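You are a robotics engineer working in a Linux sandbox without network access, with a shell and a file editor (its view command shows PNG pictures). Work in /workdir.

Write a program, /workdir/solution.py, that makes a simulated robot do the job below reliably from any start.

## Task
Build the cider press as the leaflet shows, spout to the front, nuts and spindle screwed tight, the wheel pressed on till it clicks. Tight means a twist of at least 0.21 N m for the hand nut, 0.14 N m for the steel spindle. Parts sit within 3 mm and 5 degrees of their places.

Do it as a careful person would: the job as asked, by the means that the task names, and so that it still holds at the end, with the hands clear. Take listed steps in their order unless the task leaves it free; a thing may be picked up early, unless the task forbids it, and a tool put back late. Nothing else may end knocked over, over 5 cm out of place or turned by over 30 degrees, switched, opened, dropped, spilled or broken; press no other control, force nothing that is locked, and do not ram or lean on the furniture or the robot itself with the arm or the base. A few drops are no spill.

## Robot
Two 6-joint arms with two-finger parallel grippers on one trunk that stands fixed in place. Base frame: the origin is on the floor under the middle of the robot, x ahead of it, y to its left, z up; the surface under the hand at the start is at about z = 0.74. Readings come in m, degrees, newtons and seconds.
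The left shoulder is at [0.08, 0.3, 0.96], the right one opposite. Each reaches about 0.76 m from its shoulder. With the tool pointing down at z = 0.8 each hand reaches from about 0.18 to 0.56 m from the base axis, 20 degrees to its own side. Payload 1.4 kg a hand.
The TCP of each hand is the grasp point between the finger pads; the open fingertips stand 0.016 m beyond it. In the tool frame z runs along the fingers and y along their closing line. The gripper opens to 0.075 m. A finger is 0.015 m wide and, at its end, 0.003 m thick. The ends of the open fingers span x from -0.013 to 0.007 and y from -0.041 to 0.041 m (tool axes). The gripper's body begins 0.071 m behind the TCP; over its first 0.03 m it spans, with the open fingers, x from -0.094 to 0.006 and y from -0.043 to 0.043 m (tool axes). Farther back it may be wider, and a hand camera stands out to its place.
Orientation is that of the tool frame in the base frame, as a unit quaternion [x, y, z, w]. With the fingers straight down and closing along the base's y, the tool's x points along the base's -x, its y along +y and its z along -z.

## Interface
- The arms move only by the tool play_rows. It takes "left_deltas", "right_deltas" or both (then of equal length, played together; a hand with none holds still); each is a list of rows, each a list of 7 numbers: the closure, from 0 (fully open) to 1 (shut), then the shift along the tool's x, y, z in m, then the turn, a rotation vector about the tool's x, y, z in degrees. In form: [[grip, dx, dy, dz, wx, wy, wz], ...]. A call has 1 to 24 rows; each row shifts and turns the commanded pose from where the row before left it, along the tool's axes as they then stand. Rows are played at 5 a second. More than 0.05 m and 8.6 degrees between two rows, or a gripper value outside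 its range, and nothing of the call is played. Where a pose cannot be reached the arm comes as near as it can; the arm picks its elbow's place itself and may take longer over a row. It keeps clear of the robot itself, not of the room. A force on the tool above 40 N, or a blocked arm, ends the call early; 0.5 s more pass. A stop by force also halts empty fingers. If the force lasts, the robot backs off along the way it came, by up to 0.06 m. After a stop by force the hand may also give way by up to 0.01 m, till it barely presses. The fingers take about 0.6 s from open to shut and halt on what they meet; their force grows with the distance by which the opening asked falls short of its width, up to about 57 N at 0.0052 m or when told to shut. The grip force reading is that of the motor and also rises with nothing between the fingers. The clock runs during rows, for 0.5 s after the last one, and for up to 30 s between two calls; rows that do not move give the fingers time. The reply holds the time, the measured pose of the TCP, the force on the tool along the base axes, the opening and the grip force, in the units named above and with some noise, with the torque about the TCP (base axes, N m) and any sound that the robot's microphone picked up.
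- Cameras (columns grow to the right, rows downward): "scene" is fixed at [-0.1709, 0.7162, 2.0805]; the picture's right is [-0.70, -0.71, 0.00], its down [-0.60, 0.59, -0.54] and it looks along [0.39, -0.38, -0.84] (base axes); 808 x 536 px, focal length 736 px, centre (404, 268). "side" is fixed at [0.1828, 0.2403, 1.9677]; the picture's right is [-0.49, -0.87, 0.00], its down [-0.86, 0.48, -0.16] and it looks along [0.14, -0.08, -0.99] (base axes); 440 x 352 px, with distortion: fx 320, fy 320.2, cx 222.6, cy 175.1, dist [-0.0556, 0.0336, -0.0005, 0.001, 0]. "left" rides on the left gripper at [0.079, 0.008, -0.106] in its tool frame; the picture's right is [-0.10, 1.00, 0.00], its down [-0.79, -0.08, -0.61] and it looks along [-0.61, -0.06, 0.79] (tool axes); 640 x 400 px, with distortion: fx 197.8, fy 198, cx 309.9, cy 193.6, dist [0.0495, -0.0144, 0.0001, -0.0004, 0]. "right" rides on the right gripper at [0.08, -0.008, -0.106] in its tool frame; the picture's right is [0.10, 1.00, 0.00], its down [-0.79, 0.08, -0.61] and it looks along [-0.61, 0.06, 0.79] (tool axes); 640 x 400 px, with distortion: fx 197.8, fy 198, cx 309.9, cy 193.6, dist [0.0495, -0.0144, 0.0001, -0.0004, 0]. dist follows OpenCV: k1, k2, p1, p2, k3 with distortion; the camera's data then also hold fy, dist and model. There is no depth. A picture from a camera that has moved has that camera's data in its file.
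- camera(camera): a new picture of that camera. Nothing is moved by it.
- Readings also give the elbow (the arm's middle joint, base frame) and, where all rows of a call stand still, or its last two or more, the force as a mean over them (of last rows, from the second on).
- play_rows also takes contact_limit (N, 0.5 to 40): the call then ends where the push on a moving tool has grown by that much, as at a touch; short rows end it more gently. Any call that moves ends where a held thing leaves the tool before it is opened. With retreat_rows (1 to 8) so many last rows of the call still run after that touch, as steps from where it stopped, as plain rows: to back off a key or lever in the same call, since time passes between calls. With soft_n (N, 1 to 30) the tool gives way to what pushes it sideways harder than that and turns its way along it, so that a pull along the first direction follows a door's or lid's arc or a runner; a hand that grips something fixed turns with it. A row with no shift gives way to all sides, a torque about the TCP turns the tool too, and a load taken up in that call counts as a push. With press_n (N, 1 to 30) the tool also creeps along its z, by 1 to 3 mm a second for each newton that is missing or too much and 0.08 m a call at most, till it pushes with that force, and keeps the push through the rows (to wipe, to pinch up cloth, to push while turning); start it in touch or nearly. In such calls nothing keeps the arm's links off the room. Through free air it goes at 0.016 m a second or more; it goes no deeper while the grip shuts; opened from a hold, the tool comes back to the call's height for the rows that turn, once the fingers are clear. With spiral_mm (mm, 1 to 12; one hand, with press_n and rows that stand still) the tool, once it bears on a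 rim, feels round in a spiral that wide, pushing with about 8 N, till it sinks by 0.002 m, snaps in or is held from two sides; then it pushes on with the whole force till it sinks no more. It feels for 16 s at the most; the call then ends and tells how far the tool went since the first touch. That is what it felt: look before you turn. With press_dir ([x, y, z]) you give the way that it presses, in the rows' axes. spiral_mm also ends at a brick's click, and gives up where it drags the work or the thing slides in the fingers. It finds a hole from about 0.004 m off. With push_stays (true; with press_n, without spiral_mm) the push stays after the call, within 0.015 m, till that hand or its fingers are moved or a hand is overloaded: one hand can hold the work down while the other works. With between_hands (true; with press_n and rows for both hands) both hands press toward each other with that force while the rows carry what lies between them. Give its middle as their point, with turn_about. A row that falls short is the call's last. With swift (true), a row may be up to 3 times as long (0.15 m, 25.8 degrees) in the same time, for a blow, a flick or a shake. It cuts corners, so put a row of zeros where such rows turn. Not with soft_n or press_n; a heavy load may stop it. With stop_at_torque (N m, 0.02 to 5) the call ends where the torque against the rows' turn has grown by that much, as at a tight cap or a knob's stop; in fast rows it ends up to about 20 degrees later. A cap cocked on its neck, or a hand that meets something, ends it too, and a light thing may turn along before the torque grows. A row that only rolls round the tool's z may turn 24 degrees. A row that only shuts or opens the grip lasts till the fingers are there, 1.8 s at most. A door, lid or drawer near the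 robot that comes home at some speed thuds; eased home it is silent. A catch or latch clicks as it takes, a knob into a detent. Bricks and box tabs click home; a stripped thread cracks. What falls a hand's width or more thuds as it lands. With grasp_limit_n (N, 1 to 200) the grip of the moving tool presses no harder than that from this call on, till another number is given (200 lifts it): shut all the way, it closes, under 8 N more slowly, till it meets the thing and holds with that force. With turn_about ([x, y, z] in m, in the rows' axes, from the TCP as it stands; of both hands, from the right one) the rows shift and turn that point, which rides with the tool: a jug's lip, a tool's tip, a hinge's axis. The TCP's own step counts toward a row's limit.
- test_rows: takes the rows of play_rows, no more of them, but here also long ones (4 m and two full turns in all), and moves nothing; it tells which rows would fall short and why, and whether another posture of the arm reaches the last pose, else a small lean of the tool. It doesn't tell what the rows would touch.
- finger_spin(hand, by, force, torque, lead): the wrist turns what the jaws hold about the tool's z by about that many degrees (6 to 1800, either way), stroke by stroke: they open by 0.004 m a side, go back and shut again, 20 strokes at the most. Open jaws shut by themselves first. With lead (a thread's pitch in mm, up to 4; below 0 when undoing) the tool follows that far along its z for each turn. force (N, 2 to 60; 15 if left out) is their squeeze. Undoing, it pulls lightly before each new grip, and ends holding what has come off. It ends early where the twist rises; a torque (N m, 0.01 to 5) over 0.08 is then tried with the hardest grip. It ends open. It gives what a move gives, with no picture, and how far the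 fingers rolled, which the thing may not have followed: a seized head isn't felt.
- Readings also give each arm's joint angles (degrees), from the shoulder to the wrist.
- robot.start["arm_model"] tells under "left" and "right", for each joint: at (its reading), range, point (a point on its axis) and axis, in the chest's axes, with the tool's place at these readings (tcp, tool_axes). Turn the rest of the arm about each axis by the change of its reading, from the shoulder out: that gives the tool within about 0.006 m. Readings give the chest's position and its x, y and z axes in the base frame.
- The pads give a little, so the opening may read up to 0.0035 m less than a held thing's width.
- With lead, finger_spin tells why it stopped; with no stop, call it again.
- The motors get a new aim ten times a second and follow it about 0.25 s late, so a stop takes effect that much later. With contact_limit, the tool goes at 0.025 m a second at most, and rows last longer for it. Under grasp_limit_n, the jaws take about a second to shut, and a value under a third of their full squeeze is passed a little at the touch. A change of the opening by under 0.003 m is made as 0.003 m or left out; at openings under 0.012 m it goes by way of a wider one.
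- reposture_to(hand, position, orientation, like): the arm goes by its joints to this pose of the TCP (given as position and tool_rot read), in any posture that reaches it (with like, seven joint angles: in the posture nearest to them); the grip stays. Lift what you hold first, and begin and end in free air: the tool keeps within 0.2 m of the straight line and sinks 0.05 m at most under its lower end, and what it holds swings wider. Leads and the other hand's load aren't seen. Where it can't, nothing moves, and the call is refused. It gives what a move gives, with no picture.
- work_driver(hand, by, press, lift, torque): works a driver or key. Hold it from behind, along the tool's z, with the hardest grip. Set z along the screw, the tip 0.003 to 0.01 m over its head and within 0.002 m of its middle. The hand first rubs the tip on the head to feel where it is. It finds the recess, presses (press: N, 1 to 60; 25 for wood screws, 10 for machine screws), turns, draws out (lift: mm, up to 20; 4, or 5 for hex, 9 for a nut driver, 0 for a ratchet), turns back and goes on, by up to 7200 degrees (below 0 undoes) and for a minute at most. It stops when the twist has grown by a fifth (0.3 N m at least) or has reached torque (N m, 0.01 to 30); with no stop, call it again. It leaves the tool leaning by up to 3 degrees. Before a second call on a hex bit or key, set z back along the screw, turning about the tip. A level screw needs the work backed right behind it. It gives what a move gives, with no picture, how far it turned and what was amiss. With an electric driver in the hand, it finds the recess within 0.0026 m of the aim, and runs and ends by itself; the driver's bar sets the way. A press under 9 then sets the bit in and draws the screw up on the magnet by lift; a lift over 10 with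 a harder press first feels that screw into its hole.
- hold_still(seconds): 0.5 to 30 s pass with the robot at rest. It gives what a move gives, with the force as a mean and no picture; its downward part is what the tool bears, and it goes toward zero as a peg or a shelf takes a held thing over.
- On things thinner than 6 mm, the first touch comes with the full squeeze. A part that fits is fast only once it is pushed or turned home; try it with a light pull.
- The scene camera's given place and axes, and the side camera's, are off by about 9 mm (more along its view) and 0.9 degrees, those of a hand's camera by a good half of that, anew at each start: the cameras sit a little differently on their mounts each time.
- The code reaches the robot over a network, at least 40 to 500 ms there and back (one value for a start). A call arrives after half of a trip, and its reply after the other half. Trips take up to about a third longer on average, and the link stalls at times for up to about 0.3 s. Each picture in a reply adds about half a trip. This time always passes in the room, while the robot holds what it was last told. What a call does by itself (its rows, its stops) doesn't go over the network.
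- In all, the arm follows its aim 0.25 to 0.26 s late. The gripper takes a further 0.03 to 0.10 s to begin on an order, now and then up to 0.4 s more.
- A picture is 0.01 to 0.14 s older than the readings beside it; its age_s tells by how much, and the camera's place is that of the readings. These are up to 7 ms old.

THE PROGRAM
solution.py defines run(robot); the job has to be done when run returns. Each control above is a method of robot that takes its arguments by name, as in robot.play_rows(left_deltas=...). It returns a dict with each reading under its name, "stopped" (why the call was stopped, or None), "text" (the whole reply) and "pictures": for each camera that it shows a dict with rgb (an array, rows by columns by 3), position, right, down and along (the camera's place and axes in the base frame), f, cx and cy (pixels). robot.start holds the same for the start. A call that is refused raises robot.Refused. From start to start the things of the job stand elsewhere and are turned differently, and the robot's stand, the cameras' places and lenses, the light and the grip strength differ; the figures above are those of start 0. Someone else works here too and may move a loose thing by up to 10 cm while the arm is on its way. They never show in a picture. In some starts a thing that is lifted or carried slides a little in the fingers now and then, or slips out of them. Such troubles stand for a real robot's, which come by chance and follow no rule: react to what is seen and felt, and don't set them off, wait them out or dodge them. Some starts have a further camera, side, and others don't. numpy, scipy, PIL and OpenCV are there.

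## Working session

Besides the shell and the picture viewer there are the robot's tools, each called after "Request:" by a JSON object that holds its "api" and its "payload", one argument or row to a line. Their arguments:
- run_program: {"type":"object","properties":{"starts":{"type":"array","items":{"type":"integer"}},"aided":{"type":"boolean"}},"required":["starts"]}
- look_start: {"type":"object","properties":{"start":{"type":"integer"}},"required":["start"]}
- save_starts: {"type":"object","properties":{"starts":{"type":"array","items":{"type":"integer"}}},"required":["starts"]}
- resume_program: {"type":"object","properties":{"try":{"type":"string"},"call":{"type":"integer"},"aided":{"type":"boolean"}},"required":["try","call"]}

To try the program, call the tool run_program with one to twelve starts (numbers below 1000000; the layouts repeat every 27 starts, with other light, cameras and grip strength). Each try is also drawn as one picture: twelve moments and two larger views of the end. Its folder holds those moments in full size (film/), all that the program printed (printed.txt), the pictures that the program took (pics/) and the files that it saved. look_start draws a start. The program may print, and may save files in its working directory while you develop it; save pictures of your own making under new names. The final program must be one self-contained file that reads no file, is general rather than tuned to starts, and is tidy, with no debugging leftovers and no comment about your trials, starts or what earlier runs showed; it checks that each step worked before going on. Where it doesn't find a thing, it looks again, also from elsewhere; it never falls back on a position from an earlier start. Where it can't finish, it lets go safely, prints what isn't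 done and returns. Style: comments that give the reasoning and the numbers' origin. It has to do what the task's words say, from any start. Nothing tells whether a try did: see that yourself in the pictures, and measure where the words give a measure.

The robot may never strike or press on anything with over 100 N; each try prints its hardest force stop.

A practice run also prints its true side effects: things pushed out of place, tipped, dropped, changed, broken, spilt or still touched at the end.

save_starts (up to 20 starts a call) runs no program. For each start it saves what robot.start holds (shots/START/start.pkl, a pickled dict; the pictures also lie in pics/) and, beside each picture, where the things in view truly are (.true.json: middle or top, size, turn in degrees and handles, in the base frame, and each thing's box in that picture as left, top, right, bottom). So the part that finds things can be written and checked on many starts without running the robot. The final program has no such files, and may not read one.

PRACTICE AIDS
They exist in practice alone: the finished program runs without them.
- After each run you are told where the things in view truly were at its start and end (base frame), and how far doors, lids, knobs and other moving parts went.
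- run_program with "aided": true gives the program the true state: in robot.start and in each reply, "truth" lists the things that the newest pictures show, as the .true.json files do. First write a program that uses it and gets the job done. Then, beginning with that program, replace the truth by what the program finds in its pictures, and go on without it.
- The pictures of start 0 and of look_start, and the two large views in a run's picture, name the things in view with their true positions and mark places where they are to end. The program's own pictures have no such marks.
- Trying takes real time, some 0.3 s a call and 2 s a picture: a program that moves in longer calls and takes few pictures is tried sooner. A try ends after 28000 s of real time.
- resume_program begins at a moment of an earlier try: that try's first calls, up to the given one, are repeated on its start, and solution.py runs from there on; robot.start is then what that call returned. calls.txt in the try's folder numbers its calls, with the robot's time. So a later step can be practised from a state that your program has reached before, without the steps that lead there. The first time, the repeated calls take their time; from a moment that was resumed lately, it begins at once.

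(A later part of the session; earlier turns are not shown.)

```bash
cd /workdir/dev; cat src/60_world.py src/65_search.py
```

```text
# --------------------------------------------------------------------------------------
# What is believed about arms and things: one Kalman filter, fed with the edges in pictures.
# --------------------------------------------------------------------------------------

# How far a thing's pose may be off, as a step along and about upright axes through its middle.
SEEN_FROM_AFAR = (0.005, 0.005, 0.0001, 0.05, 0.05, 5)
ROLLING = (0.005, 0.005, 0.003, 8, 8, 8)
NUDGED = (0.002, 0.002, 0, 0, 0, 1.5)
SET_DOWN = (0.002, 0.002, 0.0001, 0.05, 0.05, 3)
CREEP = np.array([0.0004, 0.0004, 0, 0, 0, 0.2])
ASKEW = (0.002, 0.002, 0.003, 2, 2, 2)
SEATED = (0.0006, 0.0006, 0.0004, 0.5, 0.5, 0.8)
# The same in the tool's axes, once gripped and from one look to the next.  The pads keep a part square to
# the closing line, but it can slide and swing between them.
GRIPPED = np.array([0.001, 0.0003, 0.001, 0.6, 2.5, 0.6])
SLIDE = np.array([0.001, 0.0001, 0.001, 0.15, 2.5, 0.15])
# The same in its own axes for a stave that leans in a slot, and for the pan, whose turn only its spout tells.
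LEANING = np.array([0.0003, 0.0003, 0, 3, 1, 0.5])
SPUN = np.array([0, 0, 0, 0, 0, 4])
# What a single picture gets wrong about any shape, however many edge points it has.
FIT_ERROR = np.diag(np.array([0.00015, 0.00015, 0.00015, 0.08, 0.08, 0.08]) ** 2)


def spread_of(pose):
    """How far off a thing may be that was found at this pose.  One that does not lie flat may lean in any way."""
    return SEEN_FROM_AFAR if abs(pose[2, 2]) > 0.99 else ROLLING


class Thing:
    """A thing with its pose, which is given in the tool's axes while an arm holds it."""

    def __init__(self, kind, slot):
        self.kind, self.slot, self.pose, self.holder, self.on = kind, slot, None, None, None
        self.seated, self.lost, self.fallen = False, False, False
        # Its pose, and what it sat on, when it was last picked up.
        self.origin = None
        # How many points of its outline the last picture should show, and the share that it did show.
        self.points, self.match = 0, 0.0
        # In how many pictures running it should have been plain to see, and was not.
        self.misses = 0
        # The share that bears its pose out.  Steel on the grey table shows the fewest edges.
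        self.least = 0.35 if kind.shape.stuff[0] == STEEL else 0.45

    def place(self):
        return self.pose if self.holder is None else self.holder.tool() @ self.pose

    def middle(self):
        return apply(self.place(), self.kind.shape.middle)

    def confirmed(self):
        return self.points > 0 and self.match > self.least

    def carrier(self):
        """What is moved when this thing is: a stave in the rack goes with the rack."""
        return self.on if self.on is not None and self.on.kind is RACK else self


class Shot:
    """A hand camera's picture with the robot as it stood."""

    def __init__(self, arm, other):
        # A move of either arm brings the readings of both.
        newest = max(arm.reply, other.reply, key=lambda reply: reply["t"])
        for each in (arm, other):
            if each.reply is not newest:
                each.note(newest)
        self.arm, self.joints, self.width = arm, arm.joints, round(arm.width / MM)
        self.picture = Picture(arm.robot.camera(camera=arm.hand)["pictures"][arm.hand])
        self.other = other.outline()

    def aim(self):
        """Bring the picture's pose up to date with the calibration.  Returns the robot as a scene."""
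        self.picture.pose = self.arm.camera(self.joints)
        return [(hand_shape(self.width), self.arm.tool(self.joints))] + self.other


class World:
    def __init__(self, arms):
        self.arms, self.things, self.rng = arms, [], np.random.default_rng(0)
        self.slots = dict(zip(arms, np.arange(2 * len(ERROR_SPREAD)).reshape(2, -1)))
        self.cov = np.diag(np.tile(ERROR_SPREAD, 2) ** 2)
        self.last_joints = {arm: arm.joints for arm in arms}

    def other(self, arm):
        return self.arms[1 - self.arms.index(arm)]

    def all_of(self, kind):
        return [thing for thing in self.things if thing.kind is kind]

    def scene(self, without=()):
        return [(thing.kind.shape, thing.place()) for thing in self.things if thing not in without]

    def add(self, kind, pose, spread, on=None):
        self.things.append(Thing(kind, np.arange(6) + len(self.cov)))
        self.cov = np.pad(self.cov, (0, 6))
        self.put(self.things[-1], pose, spread, on=on)
        return self.things[-1]

    def riders(self, thing):
        """All that sits on a thing, and what sits on that."""
        return [rider for each in self.things if each.on is thing for rider in (each, *self.riders(each))]

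    def put(self, thing, pose, spread, holder=None, on=None):
        """Start afresh with a thing's pose: lying, held by an arm, or sitting on another thing."""
        carried = {each: inverse(thing.pose) @ each.pose for each in self.things if each.on is thing}
        if thing.holder is not None:
            thing.holder.held = None
        if holder is not None:
            holder.held = thing
        thing.pose, thing.holder, thing.on = pose, holder, on
        carry, source = (np.zeros((6, 6)), thing) if on is None else (carry_step(inverse(pose) @ on.pose), on)
        self.cov[thing.slot] = carry @ self.cov[source.slot]
        self.cov[:, thing.slot] = self.cov[:, source.slot] @ carry.T
        for each in carried:
            each.on = None
        self.loosen(thing, spread)
        for each, relative in carried.items() if thing.kind is RACK else ():
            self.put(each, pose @ relative, SEATED, on=thing)

    def loosen(self, thing, spread):
        """Allow for a thing having moved: a held one about the TCP, a lying one about its middle, with its riders."""
        about, all_moved = np.eye(4) if thing.holder is not None else shift(*thing.middle()), [thing, *self.riders(thing)]
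        carry = np.vstack([carry_step(inverse(each.pose) @ about) * spread for each in all_moved])
        slots = np.concatenate([each.slot for each in all_moved])
        self.cov[np.ix_(slots, slots)] += carry @ carry.T

    def loosen_about_foot(self, thing, spread):
        """The same by a step in the thing's own axes."""
        self.cov[thing.slot, thing.slot] += spread ** 2

    def tie(self, thing, on, off, spread):
        """Take in that a thing sits on another, within `spread` of a place from which it seems to be `off`."""
        tie = np.zeros((6, len(self.cov)))
        tie[:, thing.slot], tie[:, on.slot] = np.eye(6), -carry_step(inverse(thing.pose) @ on.pose)
        gain = self.cov @ tie.T @ np.linalg.inv(tie @ self.cov @ tie.T + np.diag(spread) ** 2)
        self._change(-gain @ off)
        self.cov -= gain @ tie @ self.cov

    def anchor(self, thing):
        """From now on measure all places from this fixed thing, since a common error of all does no harm."""
        tie = self.cov[:, thing.slot]
        self.cov -= tie @ np.linalg.solve(tie[thing.slot] + np.diag(np.repeat([1e-9, 1e-4], 3)), tie.T)

    def _forget(self, arm, errors, kept):
        slot = self.slots[arm][errors]
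        arm.errors[errors] *= kept
        self.cov[slot] *= np.reshape(kept, (-1, 1))
        self.cov[:, slot] *= kept
        self.cov[slot, slot] += (1 - kept ** 2) * ERROR_SPREAD[errors] ** 2

    def _wander(self, arm, joints):
        """The unexplained rest of an arm's error is forgotten over about 15 degrees of travel, its play sooner."""
        turns = np.abs(joints - self.last_joints[arm])
        kept = np.exp(-(size(turns) + 0.3) / 15)
        self._forget(arm, WANDER, kept)
        self._forget(arm, LOOSE, 0.9 * kept * np.exp(-turns / 1.5))
        self.last_joints[arm] = joints

    def _drift(self, arm, place, joints):
        """How each error of an arm moves its tool or camera, as steps in the base frame."""
        nudges = np.vstack([0 * ERROR_SPREAD, np.diag(ERROR_SPREAD * 0.01)])
        poses = place(np.tile(joints, (len(nudges), 1)), arm.errors + nudges)
        drift = np.zeros((6, len(self.cov)))
        drift[:, self.slots[arm]] = to_step(poses[1:] @ inverse(poses[0])).T / (ERROR_SPREAD * 0.01)
        return drift

    def _ties(self, shot):
        """For each thing, and last for the fingers: how the filter's numbers move it against the camera."""
        camera = self._drift(shot.arm, shot.arm.camera, shot.joints)
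        tools = {arm: self._drift(arm, arm.tool, shot.joints if arm is shot.arm else arm.joints) for arm in self.arms}
        ties = []
        for thing in self.things:
            ties.append(carry_step(inverse(thing.place())) @ (tools.get(thing.holder, 0) - camera))
            ties[-1][:, thing.slot] += np.eye(6)
        return ties + [carry_step(inverse(shot.arm.tool(shot.joints))) @ (tools[shot.arm] - camera)]

    def _change(self, change):
        for arm in self.arms:
            arm.errors = arm.errors + change[self.slots[arm]]
        for thing in self.things:
            thing.pose = thing.pose @ from_step(change[thing.slot])

    def steer(self, shot, base):
        """Match the base's plate by its colour while an arm is still too far off for edges.

        Poses are drawn from what the filter allows, then again and again from round the best of them.
        Returns whether wood was found within the plate's outline and none beside it.
        """
        picture, robot = shot.picture, shot.aim()
        picture.balance(robot)
        wood = (2 * picture.likeness(WOOD) - 1) * picture.uncovered(robot)
        view, points, signs = inverse(picture.pose) @ base.pose, [], []
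        for inward in (-25, -12, -4, 4, 12, 40):
            corners = oblong(inward - PLATE[0], PLATE[0] - inward, inward - PLATE[1], PLATE[1] - inward) * MM
            for one, other in zip(corners, np.roll(corners, 1, 0)):
                # A side that faces the camera ends at the table, the others at the plate's top.
                height = PLATE_TOP * MM * ((inverse(view)[:2, 3] - one) @ (one + other) < 0)
                points += [(*point, height) for point in np.linspace(one, other, 8, endpoint=False)]
                signs += [np.sign(inward)] * 8
        tie = self._ties(shot)[self.things.index(base)]
        allowed = tie @ self.cov @ tie.T
        best = self.rng.multivariate_normal(np.zeros(6), allowed, 100)
        for _ in range(12):
            steps = self.rng.multivariate_normal(best.mean(0), 1.7 * np.cov(best.T), 1000)
            pixels = picture.pixels(apply(view @ from_step(steps), points))
            shown = picture.sample(pixels, wood) * picture.inside(pixels) * signs
            score = shown.mean(1) - 0.004 * (steps @ np.linalg.inv(allowed) * steps).sum(1)
            best = steps[np.argsort(-score)[:80]]
        if score.max() < 0.55:
            return False
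        rough = 2 * np.cov(best.T) + np.diag(np.array([0.001, 0.001, 0.001, 0.3, 0.3, 0.3]) ** 2)
        self._change(self.cov @ tie.T @ np.linalg.solve(allowed + rough, best.mean(0)))
        return True

    def _match(self, shot, index, tie, wider=1):
        allowed = wider ** 2 * (1.5 * tie @ self.cov @ tie.T + 4 * FIT_ERROR)
        return Match(shot.picture, self.scene() + shot.aim(), index, allowed, self.rng)

    def _match_again(self, shot, index, tie, match):
        """Search wider where a poor match may have a plain cause, and keep what is found only if it is clearly better.

        The base cannot move, so the arm has; a held part may have slid in the fingers; a stave may lean in its slot.
        """
        thing, before, loose = self.things[index], self.cov, self.slots[shot.arm][WANDER.start:]
        for wider in (3, 8) if thing.holder is not None else (3,) * (thing.kind in (BASE, STAVE)):
            self.cov = before.copy()
            if thing.holder is not None:
                self.loosen(thing, wider * SLIDE)
            elif thing.kind is STAVE:
                self.loosen_about_foot(thing, LEANING)
            again = self._match(shot, index, tie, wider if thing.kind is BASE else 1)
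            if again.points > 20 and again.share > max(match.share + 0.15, thing.least + 0.25):
                self.cov[loose, loose] += 4 * ERROR_SPREAD[WANDER.start:] ** 2 * (thing.kind is BASE)
                return again
        self.cov = before
        return match

    def _fit_error(self, shot, thing):
        """What a picture gets wrong about a thing.

        Only its size tells the distance of a thing that rides with the camera.  Blur makes that a few tenths of a
        millimetre wrong, and alike in every picture, so it counts as ten times that.
        """
        sight = np.r_[thing.kind.shape.middle - apply(inverse(thing.place()), shot.picture.pose[:3, 3]), 0, 0, 0]
        return FIT_ERROR + np.outer(sight, sight) * (0.003 / thing.kind.shape.radius) ** 2 * (thing.holder is shot.arm)

    def _correct(self, tie, match, error):
        gain = match.gain(self.cov, tie, error)
        self._change(gain @ match.pull)
        self.cov -= gain @ match.firm @ tie @ self.cov
        self.cov = (self.cov + self.cov.T) / 2

    def absorb(self, shot):
        """Correct arms and things by a picture, the plainest first.  What it does not bear out is left as it is."""
        arm, other = shot.arm, self.other(shot.arm)
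        self._wander(arm, shot.joints)
        self._wander(other, other.joints)
        shot.picture.balance(self.scene() + shot.aim())
        ties = self._ties(shot)
        fingers = self._match(shot, len(self.things), ties[-1])
        if fingers.share > 0.6:
            self._correct(ties[-1], fingers, 9 * FIT_ERROR)
        sizes = [thing.kind.shape.radius / size(thing.middle() - shot.picture.pose[:3, 3]) for thing in self.things]
        for index in sorted(range(len(sizes)), key=lambda k: -sizes[k] * self.things[k].least ** 6):
            thing = self.things[index]
            if sizes[index] < 0.05:
                thing.points = 0
                continue
            match = self._match(shot, index, ties[index])
            if match.points > (30 if thing.holder is None else 20) and match.share < 0.8:
                match = self._match_again(shot, index, ties[index], match)
            thing.points, thing.match = match.points, match.share
            if thing.confirmed():
                self._correct(ties[index], match, self._fit_error(shot, thing))
                thing.misses = 0
            elif match.points > 50 and match.share < 0.3:
                thing.misses += 1
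        shot.aim()

    def look(self, arm):
        shot = Shot(arm, self.other(arm))
        self.absorb(shot)
        return shot
# --------------------------------------------------------------------------------------
# Finding things anywhere on the table, from pictures laid out as if seen from above.
# --------------------------------------------------------------------------------------

CELL = 0.003
# A chart reaches this far beyond where things are sought: half the beam and its surroundings.
RIM = 0.165


def pattern(shape, rest):
    """Points to know a lying shape by: on its upper edges (with their directions), within it, and beside it."""
    corners = apply(rest, shape.corners)
    x, y = np.meshgrid(*(np.arange(corners[:, k].min() - 0.012, corners[:, k].max() + 0.012, 0.0015) for k in (0, 1)),
                       indexing="ij")
    above = shift(z=TABLE_Z + 4)
    rays = unit(np.stack([x, y, np.full(x.shape, -4.0)], -1).reshape(-1, 3))
    depth = first_hits(above, rays, [(shape, moved(rest, TABLE_Z * UP))])[0]
    height = np.maximum(4 + depth * rays[:, 2], 0).reshape(x.shape).astype(np.float32)
    top = cv2.dilate(height, np.ones((3, 3)))
    slope = [cv2.GaussianBlur(part, (0, 0), 1) for part in np.gradient(height)]
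    brink = (top - height > 0.0035) & (np.hypot(*slope) > 0.0005)
    beside = (cv2.dilate(height, np.ones((13, 13))) > 0.002) & (cv2.dilate(height, np.ones((7, 7))) < 0.002)
    rng = np.random.default_rng(0)

    def some(mask, count, *columns):
        return rng.permutation(np.stack([column[mask] for column in columns], 1))[:count]

    within = rng.permutation(apply(rest, shape.cloud))[:20]
    return (some(brink, 130, x, y, top, np.degrees(np.arctan2(slope[1], slope[0]))),
            np.vstack([some(cv2.erode(height, np.ones((3, 3))) > 0.002, 40, x, y, height), within]),
            some(beside, 50, x, y, np.minimum(cv2.dilate(height, np.ones((13, 13))), 0.03) / 2))


def propped(shape, pose, scene):
    """A lying shape that pokes into other things, tipped up about its far end till it rests on them."""
    points = apply(pose, shape.cloud)
    inside = gaps_to(points, scene, 0.001) < -0.001
    if inside.any():
        end = points[size(points - points[inside].mean(0)).argmax()]
        axis = unit(np.cross(points[inside].mean(0) - end, UP))
        for angle in range(2, 50, 2):
            tipping = shift(*end) @ from_step(np.r_[0, 0, 0, angle * axis]) @ shift(*-end)
            if gaps_to(apply(tipping, points), scene, 0.001).min() > -0.001:
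                return tipping @ pose
    return pose


def overhanging(pose):
    """A lying spindle, tipped about its collar as it is when its thread hangs over the table's edge."""
    collar, axis = apply(pose, SPINDLE.grips[0].pose[:3, 3]), unit(np.cross(UP, pose[:3, 2]))
    return shift(*collar) @ from_step(np.r_[0, 0, 0, (66 - lean_of(pose)) * axis]) @ shift(*-collar) @ pose


class Chart:
    """A stretch of table as several pictures show it, at any height.  Known things are left blank."""

    def __init__(self, shots, known, middle, half):
        self.x, self.y = (np.arange(middle[k] - half[k] - RIM, middle[k] + half[k] + RIM, CELL) for k in (0, 1))
        self.shots, self.levels = shots, {}
        self.sources = [(shot.picture, shot.picture.uncovered(known + shot.aim())) for shot in shots]

    def level(self, stuff, height):
        """At this height: how much each cell looks like the stuff, and the edges there as a doubled angle."""
        height = round(height / 0.005) * 0.005 if height < 0.035 else round(height / 0.015) * 0.015
        if (stuff, height) not in self.levels:
            sums, total = 0, 0.15
            x, y = np.meshgrid(self.x[::4], self.y[::4], indexing="ij")
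            for picture, uncovered in self.sources:
                seen = apply(inverse(picture.pose), np.stack([x, y, np.full(x.shape, TABLE_Z + height)], -1))
                coarse = np.dstack([picture.pixels(seen), (0.3 / size(seen)) ** 3 * (seen[..., 2] > 0.05)])
                fine = cv2.warpAffine(coarse.astype(np.float32), np.eye(2, 3) * 4, (len(self.y), len(self.x)))
                weight = fine[..., 2] * picture.inside(fine[..., :2]) * picture.sample(fine[..., :2], uncovered)
                look = picture.sample(fine[..., :2], picture.likeness(stuff))
                along_x, along_y = (cv2.Sobel(look, -1, k, 1 - k) / 4 for k in (0, 1))
                square = along_x ** 2 + along_y ** 2
                edges = np.stack([along_x ** 2 - along_y ** 2, 2 * along_x * along_y]) / (square + 0.08)
                sums = sums + weight * np.vstack([[square / (square + 0.15) if stuff == STEEL else look], edges])
                total = total + weight
            self.levels[stuff, height] = sums / total
        return self.levels[stuff, height]

    def scores(self, shape, rest, yaws):
        """For each yaw, how well a shape that lies in this way matches with its origin at each cell."""
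        brink, within, beside = pattern(shape, rest)
        rim = int(RIM / CELL)
        for yaw in yaws:
            score = 0
            for points, share in ((brink, None), (within, 1), (beside, -1)):
                for point, (i, j) in zip(points, np.round(apply(turn_z(yaw), points[:, :3])[:, :2] / CELL).astype(int)):
                    layers = self.level(shape.stuff[0], point[2])[:, rim + i:i - rim, rim + j:j - rim]
                    if share is None:
                        angle = np.radians(2 * (point[3] + yaw))
                        score += layers[1] * float(np.cos(angle) / len(points))
                        score += layers[2] * float(np.sin(angle) / len(points))
                    else:
                        score += layers[0] * (share / len(points))
            yield score

    def ranking(self, kind, rests, known):
        """Poses at which a kind of thing may lie, the best match first, off the places that known things take up."""
        rim = int(RIM / CELL)
        cells = np.stack(np.meshgrid(self.x, self.y, TABLE_Z, indexing="ij"), -1)[:, :, 0]
        props = gaps_to(cells.reshape(-1, 3) + 0.005 * UP, known, 0.01).reshape(cells.shape[:2]) < 0.01
        cells, sought, poses = cells[rim:-rim, rim:-rim], BOWL if kind is PAN else kind, []
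        left, which = -np.inf, 0
        for rest in rests:
            period = 360 / sought.turns if rest[2, 2] > 0.99 else 360
            # From one yaw to the next the thing's far end moves by about three cells.
            count = 1 if period <= 360 / ROUND else int(np.ceil(period * kind.shape.radius / 0.5))
            yaws = np.arange(count) * period / count
            for yaw, score in zip(yaws, self.scores(sought.shape, rest, yaws)):
                poses.append(turn_z(yaw) @ rest)
                if kind is SPINDLE and rest is not kind.rests[0]:
                    # It can lean so steeply only with its collar on something.
                    i, j = np.round(apply(poses[-1], kind.grips[0].pose[:3, 3])[:2] / CELL).astype(int)
                    score = score - ~props[rim + i:i - rim, rim + j:j - rim]
                left, which = np.maximum(left, score), np.where(score > left, len(poses) - 1, which)
        middles = cells + apply(np.array(poses), [kind.shape.middle])[which, 0] * [1, 1, 0]
        if kind is SPINDLE:
            # Any lines look like steel, as do those of the leaflet.  Beyond 0.65 m no hand could take it anyway.
            left -= np.min([size((middles - shoulder(hand)[:3, 3])[..., :2]) for hand in SIDE], 0) > 0.65
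        for shape, pose in known:
            left -= (np.abs(apply(inverse(pose), middles) - shape.middle) < 0.7 * shape.half)[..., :2].all(-1) \
                * (size(middles - apply(pose, shape.middle)) < shape.radius + 0.03) * (shape is not BASE.shape)
        while True:
            cell = np.unravel_index(left.argmax(), left.shape)
            pose = poses[which[cell]]
            if kind is PAN:
                # The spout is too small a part of the pan to be matched with the rest.
                yaws = np.arange(0, 360, 3)
                pose = turn_z(yaws[np.argmax([spout[cell] for spout in self.scores(SPOUT.shape, kind.rests[0], yaws)])])
            pose = moved(pose, cells[cell])
            yield propped(kind.shape, pose, known) if kind is SPINDLE else pose
            left = left - (size(middles - middles[cell]) < 0.012 + 0.1 * kind.shape.radius)

    def try_out(self, kind, pose, known, rng):
        """Fit a guess to the edges in the nearest pictures: the share of its outline that they bear out, and the pose."""
        middle = apply(pose, kind.shape.middle)
        carry = carry_step(inverse(pose) @ shift(*middle)) * spread_of(pose)
        cov, error, borne, points = carry @ carry.T, 25 * FIT_ERROR, 0, 20
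        shots = [shot for shot in self.shots if shot.picture.inside(shot.picture.pixels(apply(inverse(shot.picture.pose), middle)))]
        shots = sorted(shots, key=lambda shot: size(shot.picture.pose[:3, 3] - middle))[:6]
        for k, shot in enumerate(2 * shots):
            match = Match(shot.picture, [(kind.shape, pose)] + known + shot.aim(), 0, 1.5 * cov + error, rng)
            if match.share > 0.35:
                gain = match.gain(cov, np.eye(6), error)
                pose, cov = pose @ from_step(gain @ match.pull), cov - gain @ match.firm @ cov
            if k >= len(shots):
                borne, points = borne + match.share * match.points, points + match.points
        sunk = gaps_to(apply(pose, kind.shape.cloud), known, 0.001).min() < -0.005
        return borne / points * (not sunk), pose

    def likely(self, kind, rests, known, rng):
        """Where a kind of thing may lie: pairs of share and pose, the best first.  The chart alone is easily misled."""
        guesses, least = [], 4 if len(rests) > 1 else 1
        for pose in itertools.islice(self.ranking(kind, rests, known), 20 if kind is SPINDLE else 8):
            guesses.append(self.try_out(kind, pose, known, rng))
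            if len(guesses) >= least and max(share for share, _ in guesses) > 0.75:
                break
        guesses.sort(key=lambda guess: -guess[0])
        if kind is SPINDLE:
            # The table's edge can only be in front of all other things.
            front = min(apply(pose, shape.corners)[:, 0].min() for shape, pose in known)
            guesses += [self.try_out(kind, overhanging(pose), known, rng) for _, pose in guesses[:5] if pose[0, 3] < front]
        return sorted(guesses, key=lambda guess: -guess[0])
```

```bash
cd /workdir/dev; cat src/80_survey.py src/85_handling.py
```

```text
# --------------------------------------------------------------------------------------
# Getting about, and getting to know the table.
# --------------------------------------------------------------------------------------

# High up and out to its own side, an arm is in nobody's way or view.
PARKED = {hand: np.array([52 * side, -8, 85, 55, 0, 0]) for hand, side in SIDE.items()}


def missing(thing):
    thing.lost = True
    return Trouble(f"the {thing.kind.name} is not where it was")


class Bench:
    def __init__(self, robot):
        self.arms = [Arm(robot, hand) for hand in SIDE]
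        self.world = World(self.arms)
        self.rng = np.random.default_rng(0)
        # A fit to a picture that breaks down in its numbers (a ValueError) is a mishap like any other.
        self.mishaps = (Trouble, robot.Refused, ValueError)
        # All that is taken for granted of the base: it stands somewhere within reach, about square to the robot.
        self.base = self.world.add(BASE, shift(0.57, 0.05, TABLE_Z), (0.08, 0.14, 0.0001, 0.01, 0.01, 8))

    def look(self, arm):
        return self.world.look(arm)

    def obstacles(self, arm, without=()):
        return self.world.scene([arm.held, *without]) + self.world.other(arm).outline()

    def can_go(self, arm, joints, opening=None):
        """Go to a posture by a free way if there is one.  The wrist trails by up to 0.02 m at full pace."""
        arm.pin()
        opening = arm.opening if opening is None else opening
        width = max(opening, arm.width) if arm.held is None else arm.width
        for spare, pace in ((0.03, 1.0), (0.015, 0.6), (0.008, 0.45), (0.004, 0.3)):
            stops = route(arm, joints, self.obstacles(arm), width, spare, self.rng)
            if stops is not None:
                arm.follow(stops, pace if arm.held is None else min(pace, 0.7), opening=opening)
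                return True
        return False

    def go(self, arm, joints, opening=None):
        if not self.can_go(arm, joints, opening):
            raise Trouble(f"no free way was found for the {arm.hand} arm")

    def is_parked(self, arm):
        return travel(arm.joints, PARKED[arm.hand]) < 0.5

    def park(self, arm):
        if not self.is_parked(arm):
            self.go(arm, PARKED[arm.hand])

    def view(self, arm, target, distance, unlike=(), across=None):
        """A picture of a place, or None if this arm cannot see it."""
        for farther in (1, 1.2, 1.45):
            joints = viewpoint(arm, np.asarray(target), distance * farther, self.obstacles(arm), self.rng, unlike, across)
            if joints is not None and self.can_go(arm, joints, WIDEST if arm.held is None else None):
                return Shot(arm, self.world.other(arm))
        return None

    def get_clear(self, arm):
        """After a mishap: open an empty hand and draw it back, then go straight up till there is room."""
        arm.halt()
        tool = arm.tool()
        if arm.held is None and arm.opening == 0:
            arm.set_fingers(arm.width + 0.012)
        if arm.held is None and np.isfinite(strain(arm.joints_to(tool @ shift(z=-STANDOFF)))):
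            arm.follow(arm.line(tool := tool @ shift(z=-STANDOFF)), 0.3)
        heights = np.arange(0.03, 0.14, 0.01)
        joints = arm.joints_to(moved(tool, heights[:, None] * UP))
        room = clearance(arm, joints, arm.width, self.obstacles(arm), 0.01, arm.cargo())
        room = np.where(np.isfinite(strain(joints)), np.minimum(room, 1), -np.inf)
        if np.isfinite(room.max()):
            arm.follow(arm.line(arm.tool(joints[room.argmax()])), 0.2, free=False)

    def views_of(self, target, distance, seen):
        """Pictures of a place from ever new sides, by the nearer arm if it can.  `seen` gathers them."""
        for arm in sorted(self.arms, key=lambda arm: size(target - shoulder(arm.hand)[:3, 3]) + (arm.held is not None)):
            for _ in range(3):
                if size(target - shoulder(arm.hand)[:3, 3]) > 0.85 + distance / 2:
                    break
                self.park(self.world.other(arm))
                shot = self.view(arm, target, distance, [shot.joints for shot in seen if shot.arm is arm])
                if shot is None:
                    break
                self.world.absorb(shot)
                seen.append(shot)
                yield shot

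    def confirm(self, thing, seen):
        """Whether close pictures show a thing where it is thought to be: one of them plainly, or two fairly."""
        margin = -0.1
        for _ in itertools.islice(self.views_of(thing.middle(), 0.18 + 0.6 * thing.kind.shape.radius, seen), 3):
            margin += min(thing.points / 30, 1) * (thing.match - thing.least - 0.15)
            if not -0.3 < margin < 0.05:
                break
        return margin >= 0.05 and (thing.kind is not PAN or self.find_spout(thing, seen))

    def find_spout(self, pan, seen):
        """Whether pictures show the pan's spout plainly.  The bowl alone looks alike in eight turns."""
        turns, allowed = turn_z(np.arange(0, 360, 5)), np.diag(np.array([0.0007, 0.0007, 0.0005, 0.2, 0.2, 2]) ** 2)
        borne, points = np.zeros((2, len(turns)))
        shots = [shot for shot in seen if size(shot.picture.pose[:3, 3] - pan.middle()) < 0.45]
        for _ in range(8):
            for shot in shots:
                others = [(BOWL.shape, pan.pose)] + self.world.scene([pan]) + shot.aim()
                for k, pose in enumerate(pan.pose @ turns):
                    match = Match(shot.picture, [(SPOUT.shape, pose)] + others, 0, allowed, self.rng)
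                    borne[k], points[k] = borne[k] + match.share * match.points, points[k] + match.points
            # The spout has about 0.7 of its outline borne out, a bare stretch of the wall 0.4 at the most.
            shares = borne / (points + 20)
            if shares.max() > 0.55:
                if 1 < shares.argmax() < len(turns) - 1:
                    self.world.put(pan, pan.pose @ turns[shares.argmax()], SEEN_FROM_AFAR)
                return True
            # A stretch that no picture has shown yet is as good a guess as a fair match.
            guess = turns[((borne + 10) / (points + 20)).argmax()]
            shots = list(itertools.islice(self.views_of(apply(pan.pose @ guess, SPOUT.shape.middle), 0.25, seen), 1))
        return False

    def find(self, thing):
        """Look for a thing: where it was, then round that place, then all over the table."""
        if thing.carrier() is not thing:
            self.find(thing.carrier())
        kind, before, on, last, shots = thing.kind, thing.pose, thing.on, thing.middle(), []
        group = [thing, *self.world.riders(thing)]
        if kind is RACK and len(group) > 1:
            kind = rack_with([scaled(inverse(before) @ each.pose, 1 / MM) for each in group[1:]], 1)
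        self.world.loosen(thing, NUDGED)
        found = not thing.fallen and self.confirm(thing, shots)
        for middle, half in ((last, (0.14, 0.14)), (last, (0.2, 0.2)), self.whole_table()):
            if found:
                break
            self.world.put(thing, before, ASKEW, on=on)
            if middle is last:
                list(itertools.islice(self.views_of(last * [1, 1, 0] + TABLE_Z * UP, 0.2 + half[0], shots), 2))
            else:
                shots += [shot for arm in self.arms for shot in self.look_over(arm)]
            if not shots:
                continue
            known = self.world.scene(group)
            chart = Chart(shots, known, middle, half)
            # From above some things look alike either way up, and one that has not fallen hardly lies another way.
            guesses = chart.likely(kind, kind.rests, known, self.rng)[:2]
            for fall in kind.falls:
                share, pose = chart.likely(kind, [fall], known, self.rng)[0]
                guesses.append((share - (0.02 if thing.fallen else 0.15), pose))
            for share, pose in sorted(guesses, key=lambda guess: -guess[0])[:2]:
                if not found and share > thing.least:
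                    self.world.put(thing, pose, spread_of(pose))
                    found = self.confirm(thing, shots)
                    thing.seated &= not found
                self.report("find %s %.2f %s tilt %.0f %s" % (kind.name, share, thing.middle().round(3), lean_of(pose), found), thing, None, self.arms[0])
        for each in group:
            each.misses = 0
        if not found:
            self.world.put(thing, before, ASKEW, on=on)
            raise Trouble(f"the {kind.name} was not found")
        thing.lost = thing.fallen = False

    def calibrate(self, arm):
        """Learn an arm's errors from the fixed base, seen in postures as unlike as can be."""
        # The base is still bare, so a picture counts only if it shows nearly all the edges that it should.
        shots, good, usual, self.base.least = [], 0, self.base.least, 0.72
        for _ in range(14):
            target = self.base.pose[:3, 3] + self.rng.normal(0, 0.03 if good else 0.06, 3) * [1, 1, 0]
            shot = self.view(arm, target, 0.43 if good < 2 else 0.38, [shot.joints for shot in shots])
            if shot is not None:
                shots.append(shot)
                if good >= 3 or self.world.steer(shot, self.base):
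                    self.world.absorb(shot)
                    good += self.base.confirmed()
            if good == 5:
                self.base.least = usual
                return shots
        raise Trouble(f"the {arm.hand} camera did not find the base")

    def whole_table(self):
        """Middle and half sizes of the stretch of table round the base that an arm could reach."""
        return self.base.pose[:3, 3] - (0.03, 0, 0), (0.26, 0.64)

    def look_over(self, arm):
        """Pictures of the arm's own half of the table, each so far ahead of the base and to the side of it."""
        shots = []
        self.park(self.world.other(arm))
        for ahead, aside in ((-0.17, 0.05), (-0.13, 0.27), (0.1, 0.25), (0.05, 0.47), (-0.13, 0.47)):
            shot = self.view(arm, self.base.pose[:3, 3] + [ahead, aside * SIDE[arm.hand], 0], 0.37)
            if shot is not None:
                self.world.absorb(shot)
                shots.append(shot)
        return shots

    def add(self, kind, pose):
        if kind is FULL_RACK:
            rack = self.world.add(RACK, pose, SEEN_FROM_AFAR)
            for slot in RACK_SLOTS:
                self.world.add(STAVE, pose @ scaled(slot, MM), SEATED, on=rack)
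        else:
            self.world.add(kind, pose, spread_of(pose))

    def table_outline(self):
        """What is surely table: all that lies between the things.  The spindle may have rolled over the edge."""
        corners = [apply(thing.pose, thing.kind.shape.corners) for thing in self.world.things if thing.kind is not SPINDLE]
        return ConvexHull(np.vstack(corners)[:, :2]).equations

    def survey(self):
        shots = []
        for arm in self.arms:
            # Back and up is free: the arm came from there, and the rods stand farther out.
            arm.pin(moved(arm.read, (-0.04, 0, 0.11)))
        for arm in self.arms:
            self.park(self.world.other(arm))
            shots += self.calibrate(arm) + self.look_over(arm)
        self.world.anchor(self.base)
        # Steel is grey like the table and known only by edges, so it is sought when the rest can be left out.
        for kinds in ((FULL_RACK, BEAM, HOOP, RING, RAM, WHEEL, CUP, NUT, NUT), (PAN,), (SPINDLE,)):
            chart = Chart(shots, self.world.scene(), *self.whole_table())
            for kind in kinds:
                share, pose = chart.likely(kind, kind.rests, self.world.scene(), self.rng)[0]
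                self.add(kind, pose)
                # True finds have shares of about 0.7 to 0.95, false ones up to 0.6.
                self.world.things[-1].lost = share < 0.7 and kind not in (FULL_RACK, CUP)
                self.report("%s %.2f" % (kind.name, share), None, None, self.arms[0])
            for shot in shots:
                self.world.absorb(shot)
        for thing in self.world.things:
            thing.misses = 0
        for arm in self.arms:
            arm.floor = TABLE_Z
        self.table = self.table_outline()
        pan, = self.world.all_of(PAN)
        pan.lost = pan.lost or not self.find_spout(pan, shots)
# --------------------------------------------------------------------------------------
# Taking parts and setting them into their seats.
# --------------------------------------------------------------------------------------

# The narrowest lead-ins take about a millimetre.
AIM = 0.0008


# A stretch of the way into a seat: the part's poses in the seat's frame, the height that a point of the part
# has to get under, and another point by which the part is guided already.
Stage = collections.namedtuple("Stage", "poses gate point pivot", defaults=(np.zeros(3), None))


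class Seat:
    """A part's place on another thing, in mm.

    The two first meet when the part is `entry` over that place, and the last edge that can stop it is `lip` over it.
    From `free` over it the part is guided well enough to slide home by its weight.  There it can shift by `play`
    and lean by `sway` degrees.  A part that `spins` fits in any turn.
    """

    def __init__(self, kind, on, pose, entry, lip=16, free=0, play=0.4, sway=0.3, spins=False, thread=None):
        self.kind, self.on, self.relative = kind, on, scaled(pose, MM)
        self.entry, self.free, self.play, self.sway = entry * MM, free * MM, play * MM, sway
        self.gate = (free + min(entry, lip)) / 2 * MM
        self.spins, self.thread = spins, thread
        self.turns = turn_z(np.arange(ROUND) * 360 / ROUND) if spins else kind.alike
        self.rise = self.entry - self.free + ABOVE
        # The part that is meant for it, and the turn in which that goes in.
        self.thing, self.turn = None, np.eye(4)
        self.done, self.failures, self.regrip = False, 0, False

    def pose(self, height=0.0):
        return moved(self.on.pose @ self.relative @ self.turn, height * UP)

    def site(self, arm, scene):
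        grips, holds = holds_of(self.kind)
        firm = np.array([not grip.in_passing for grip in grips])
        site = Site(arm, self.kind, self.pose(self.free), self.rise, scene, firm, self.turns)
        if self.kind is WHEEL:
            # The robot stops where the wrist is wound up by 31 degrees.  At a lean of 50 that is enough for 33 N.
            site.cost += 0.4 * (1 + self.failures) * np.maximum(lean_of(holds @ turn_x(180)) - 50, 0)
        return site

    def misfit(self, thing):
        """The step from the seat to the thing, in the turn in which it is nearest."""
        steps = to_step(inverse(self.pose() @ self.turns) @ thing.place())
        return steps[size(steps[:, 3:]).argmin()]

    def has(self, thing):
        """Whether a thing has passed the seat's mouth."""
        off = self.misfit(thing)
        return off[2] < self.gate and size(off[:2]) < 0.004 + self.play and size(off[3:5]) < 12

    def fits(self, thing):
        """Whether a thing is home, as far as a picture tells: to about 2 mm and 2.5 degrees."""
        off = self.misfit(thing)
        return self.has(thing) and off[2] < 0.0022 and size(off[3:5]) < 2.5 + 1.5 * self.sway

    def stages(self, side):
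        """The way in.  A long part leans, so that its end on this side goes first."""

        def at(height, lean=0.0, aside=0.0):
            return shift(side * aside, 0, height) @ turn_y(side * lean)

        mouth, home = self.entry, Stage([at(self.free)], self.gate)
        if self.kind is STAVE:
            # The ends of a slot have no lead-in, so a stave goes in by one corner and then slides to that end.
            return [Stage([at(mouth - 0.001, 2.5, -0.002), at(mouth - 0.004, 2, 0.0007), at(self.free)], self.gate)]
        if self.kind is BEAM:
            # The wrist cannot aim both holes at once.  Each degree of lean sets them 2.1 mm off the middle's height.
            hole = np.array([side * ROD_Y * MM, 0, 0])
            return [Stage([at(mouth + 0.0043, 2.5), at(mouth - 0.0027, 2.5)], mouth - 0.0035, hole),
                    Stage([at(mouth - 0.0123, 2)], mouth - 0.0035, -hole, hole), home]
        if mouth - self.free < 0.01:
            return [Stage([at(mouth - 0.001), at(self.free)], self.gate)]
        # A part that is sent far beyond an edge on which it has caught only slides off or tips.
        return [Stage([at(mouth - 0.001), at(mouth - 0.008)], mouth - 0.0035), home]

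    def offset(self, thing, point):
        """Where a point of a thing is, from its place in the seat."""
        return apply(inverse(self.pose()) @ thing.place(), point) - point


class Handler(Bench):
    seats = ()

    def next_seat(self):
        return next((seat for seat in self.seats if not seat.done), None)

    def look_at_held(self, thing, slide=1.0):
        """See how a thing sits between the fingers, in which it may have slid."""
        self.world.loosen(thing, slide * SLIDE)
        self.look(thing.holder)
        if thing.holder.is_empty():
            raise Trouble(f"the {thing.kind.name} has slipped out of the fingers")

    def cross_check(self, thing):
        """Let the other camera see a held thing from the side.  Its own hardly tells how far off it is."""
        other, shots = self.world.other(thing.holder), []
        self.world.loosen(thing, 1.5 * SLIDE)
        if thing.kind is PAN:
            self.world.loosen_about_foot(thing, SPUN)
        for _ in range(2):
            shots.append(self.view(other, thing.middle(), 0.19 + 0.6 * thing.kind.shape.radius,
                                   [shot.joints for shot in shots], thing.holder.camera()[:3, 3]))
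            if shots[-1] is None:
                break
            self.world.absorb(shots[-1])
            self.report("cross", thing, self.next_seat(), other)
            if thing.points > 15 and thing.match > thing.least + 0.15:
                break
        self.park(other)
        self.look_at_held(thing, 0)

    def reach_for(self, thing, arm, grip, hold):
        """Bring the open fingers round a thing, looking on the way.  `hold` is the tool's pose in its frame."""

        def tool(back):
            return thing.place() @ hold @ shift(z=-back)

        if thing.holder is None:
            self.park(self.world.other(arm))
        self.go(arm, arm.joints_to(tool(STANDOFF)), grip.opening)
        if thing.holder is None and not thing.seated:
            self.world.loosen(thing.carrier(), NUDGED)
        for back in (STANDOFF, 0.02, 0):
            if back < STANDOFF:
                arm.follow(arm.line(tool(back)), 0.5)
                arm.settle(tool(back), 0.0012)
            self.look(arm)
            if not thing.confirmed() and thing.points > (20 if back == STANDOFF else 30):
                raise missing(thing)
        arm.settle(tool(0), AIM)
        arm.grip = grip

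    def shut_on(self, thing, arm, force=200):
        arm.set_fingers(0, grasp_limit_n=force)
        if arm.is_empty() or not -0.0045 < arm.width - arm.grip.width < 0.0035:
            thing.lost = thing.holder is None
            raise Trouble(f"the fingers closed to {arm.width / MM:.0f} mm on the {thing.kind.name}")

    def take(self, thing, site, hold):
        """Grip a thing in the given way, lift it, and see how it sits between the fingers."""
        arm, giver, kind = site.arm, thing.holder, thing.kind
        if giver is arm:
            return
        grips, holds = holds_of(kind)
        grip, turn = grips[hold], kind.alike[site.turn[hold]]
        self.reach_for(thing, arm, grip, turn @ holds[hold])
        self.shut_on(thing, arm)
        # The pads bring the gripped faces square to the closing line and to its middle.
        faces = inverse(arm.tool()) @ thing.place() @ turn @ grip.pose
        square = from_step(np.r_[0, 0, 0, np.degrees(np.cross(faces[:3, 1], [0, np.sign(faces[1, 1]), 0]))])
        faces = moved(square @ moved(faces, -faces[:3, 3]), faces[:3, 3] * [1, 0, 1])
        if giver is None:
            thing.origin = thing.pose, thing.on
        self.world.put(thing, faces @ inverse(turn @ grip.pose), GRIPPED, holder=arm)
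        thing.seated = False
        if giver is None:
            arm.follow(arm.line(moved(arm.tool(), site.rise * UP)), 0.3, free=False)
        else:
            # The taker has to bear the weight before the giver opens.  Till then it may well count as blocked.
            with contextlib.suppress(Trouble):
                arm.push([0])
            self.back_off(giver)
        # A stave's foot is hard to tell from the rack behind it.
        if kind is not STAVE:
            self.look_at_held(thing, 0)

    def back_off(self, arm):
        arm.set_fingers(arm.grip.opening)
        arm.follow(arm.line(arm.tool() @ shift(z=-STANDOFF)), 0.5)

    def turn_costs(self, thing, seat):
        """What it costs to seat a thing as it is held, for each turn in which it fits."""
        arm, tools = thing.holder, seat.pose(seat.free) @ seat.turns @ inverse(thing.pose)
        costs = effort(arm, thing.kind, tools, np.repeat(arm.grip, len(tools)), seat.pose(seat.free), seat.rise,
                       self.obstacles(arm), -0.2)
        if not np.isfinite(costs.min()):
            raise BadHold(f"the {thing.kind.name} cannot be brought to its place as it is held")
        return costs

    def carry_to(self, thing, seat):
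        """Carry a held thing to above its seat, in the best of the turns in which it fits there."""
        arm = thing.holder
        self.park(self.world.other(arm))
        seat.turn = seat.turn @ seat.turns[self.turn_costs(thing, seat).argmin()]
        self.go(arm, arm.joints_to(seat.pose(seat.free + seat.rise) @ inverse(thing.pose)))

    def hover(self, thing, seat, stage):
        """Bring a held thing to where the shoulder alone will lower it to a stage's first pose.  Returns whether it got there."""
        arm = thing.holder
        for attempt in range(6):
            point = apply(thing.pose, stage.point)
            tool = arm.raised(seat.pose() @ stage.poses[0] @ inverse(thing.pose), point, 0.0055)
            if not arm.settle(tool, AIM, point, 0.0022, lenience=1 + 0.12 * attempt):
                break
            if attempt and size(apply(tool, point) - apply(arm.tool(), point)) > 0.006:
                return False
            self.look_at_held(thing, 0)
        return True

    def enter(self, thing, seat, stages):
        """Lower a hovering thing through the stages, coaxing it where it catches.  Returns whether it went in."""
        arm, first = thing.holder, stages[0]
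        start = arm.tool()
        for stage in stages:
            for pose in stage.poses:
                stop = seat.pose() @ pose @ inverse(thing.pose)
                if pose is first.poses[0]:
                    point = apply(thing.pose, first.point)
                    stop = arm.raised(start, point, (apply(stop, point) - apply(start, point))[2])
                # A joint that is turned back at once overshoots, so the way goes on from where the thing has got to.
                if arm.tool()[2, 3] > stop[2, 3] - 0.002:
                    arm.follow(arm.line(stop, start), 0.08 + 2 * size((stop - start)[:3, 3]), free=False)
                start = stop
                self.report("down", thing, seat)
            if not self.has_passed(thing, seat, stage):
                if size(seat.offset(thing, stage.point)[:2]) > 0.008 + seat.play:
                    return False
                self.coax(thing, seat, stage)
                if not self.has_passed(thing, seat, stage):
                    return False
                start = arm.tool()
        return seat.has(thing)

    def look_at_seat(self, thing, seat):
        """See how a held thing stands in its seat.  Touching the pan may have shifted that."""
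        if seat.on.kind in (PAN, RING):
            self.world.loosen(self.world.all_of(PAN)[0], CREEP)
        self.look_at_held(thing, 0.5)
        self.report("look", thing, seat)

    def has_passed(self, thing, seat, stage):
        self.look_at_seat(thing, seat)
        off = seat.offset(thing, stage.point)
        return off[2] < stage.gate and size(off[:2]) < 0.004 + seat.play

    def coax(self, thing, seat, stage):
        """Rub a thing that has caught over its seat with a light push, most widely along the camera's line of sight."""
        arm, turns = thing.holder, np.linspace(0, 1, 21)[1:, None]
        spiral = turn_z(900 * turns[:, 0])[:, :3, 0] * np.minimum(np.minimum(2.5 * turns, 1), 8 * (1 - turns))
        pose = seat.pose() @ stage.poses[-1]
        pose = moved(pose, (apply(thing.place(), stage.point) - apply(pose, stage.point)) * UP)
        if stage.pivot is None:
            sight = (pose - arm.camera())[:3, 3]
            poses = moved(pose, apply(turn_z(np.degrees(np.arctan2(sight[1], sight[0]))), spiral * (0.0035, 0.002, 0)))
        else:
            poses = pose @ shift(*stage.pivot) @ turn_z(1.3 * spiral[:, 0]) @ shift(*-stage.pivot)
        arm.follow(arm.joints_to(moved(poses, -0.003 * turns * UP) @ inverse(thing.pose)), 0.05, free=False, press=1.5)
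        arm.push([0.7])

    def insert(self, thing, seat):
        """Get a held thing into its seat.  Where that fails, lift it, look at it from two sides and aim anew."""
        arm = thing.holder
        for attempt in range(5):
            self.look_at_held(thing)
            if attempt or thing.kind in (NUT, SPINDLE, WHEEL) or not thing.confirmed():
                self.cross_check(thing)
            self.turn_costs(thing, seat)
            # The far end goes first, where the wrist's give takes it anyway, unless that overstretches the arm.
            far = np.copysign(1, (thing.place() - arm.links()[3])[:3, 3] @ seat.pose()[:3, 0])
            stages = seat.stages(min((far, -far), key=lambda side: 0.6 * (side != far) + strain(
                arm.joints_to(seat.pose(0.006) @ seat.stages(side)[0].poses[0] @ inverse(thing.pose)))))
            there = self.hover(thing, seat, stages[0])
            self.report("hover", thing, seat)
            if there and self.enter(thing, seat, stages):
                return
            rise = seat.entry + 0.008 - seat.offset(thing, stages[0].point)[2]
            arm.follow(arm.line(moved(arm.tool(), max(rise, 0.004 if there else 0.015) * UP)), 0.15, free=False)
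            arm.pin()
        raise BadHold(f"the {thing.kind.name} did not go into its seat")

    def off_axis(self, pose):
        return (pose - self.base.pose)[:3, 3] * [1, 1, 0]

    def centre(self, thing, seat):
        """Bring a held thing onto the axis of the press, within the play of its seat, just short of resting there."""
        arm = thing.holder
        for attempt in range(5):
            off = seat.misfit(thing)
            if size(self.off_axis(thing.place())) < 0.0007 + 0.00015 * attempt and off[2] < seat.free + 0.002:
                return
            home = thing.place() @ inverse(from_step(off))
            goal = moved(home, seat.free * UP - self.off_axis(home))
            arm.settle(goal @ inverse(thing.pose), 0.0005, thing.pose[:3, 3], 0.0015, 2, free=False)
            self.look_at_seat(thing, seat)

    def press_home(self, thing, seat):
        """Push ever harder till a click is heard.  Push fits take up to 25 N, and the joints' friction about 5.

        A push ends within its call, since the robot takes itself for blocked where a call ends with one.
        Where this hold cannot push hard enough, the thing is left in its seat to be taken with another.
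        """
        arm, joints, stopped = thing.holder, thing.holder.joints, False
        for force in (15, 21, 26, 31, 36):
            try:
                arm.push([*np.linspace(0, force, 11)[1:], force, force, *np.linspace(force, 0, 10)], joints)
            except Trouble:
                if arm.is_empty() or not seat.has(thing):
                    raise
                stopped = True
            self.report("press %d" % force, thing, None)
            if any(sound in arm.sounds for sound in ("snap", "click")):
                return
            if stopped:
                break
        self.world.put(thing, thing.place(), ASKEW, on=seat.on)
        self.back_off(arm)
        self.look(arm)
        raise Trouble(f"the {thing.kind.name} did not click")

    def let_go(self, thing, seat):
        """Open the hand, draw it back, and see that the thing sits as it should."""
        arm = thing.holder
        # Like turns cannot be told apart, so the part's frame may as well be that of its seat.
        seat.turn = seat.turn @ turn_z(yaw_of(inverse(seat.pose()) @ thing.place())) if seat.spins else np.eye(4)
        self.world.put(thing, seat.pose(), ASKEW, on=seat.on)
        self.back_off(arm)
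        for _ in itertools.chain([self.look(arm)], itertools.islice(self.views_of(thing.middle(), 0.25, []), 3)):
            self.report("left", thing, seat, arm)
            if thing.confirmed() and seat.fits(thing):
                play, twist = seat.play + 0.0002, 90 if seat.spins else 1.5
                self.world.tie(thing, seat.on, seat.misfit(thing), (play, play, 0.0005, seat.sway, seat.sway, twist))
                thing.seated = True
                return
            self.world.loosen(thing, ASKEW)
        raise Trouble(f"the {thing.kind.name} sits askew") if thing.confirmed() else missing(thing)
```

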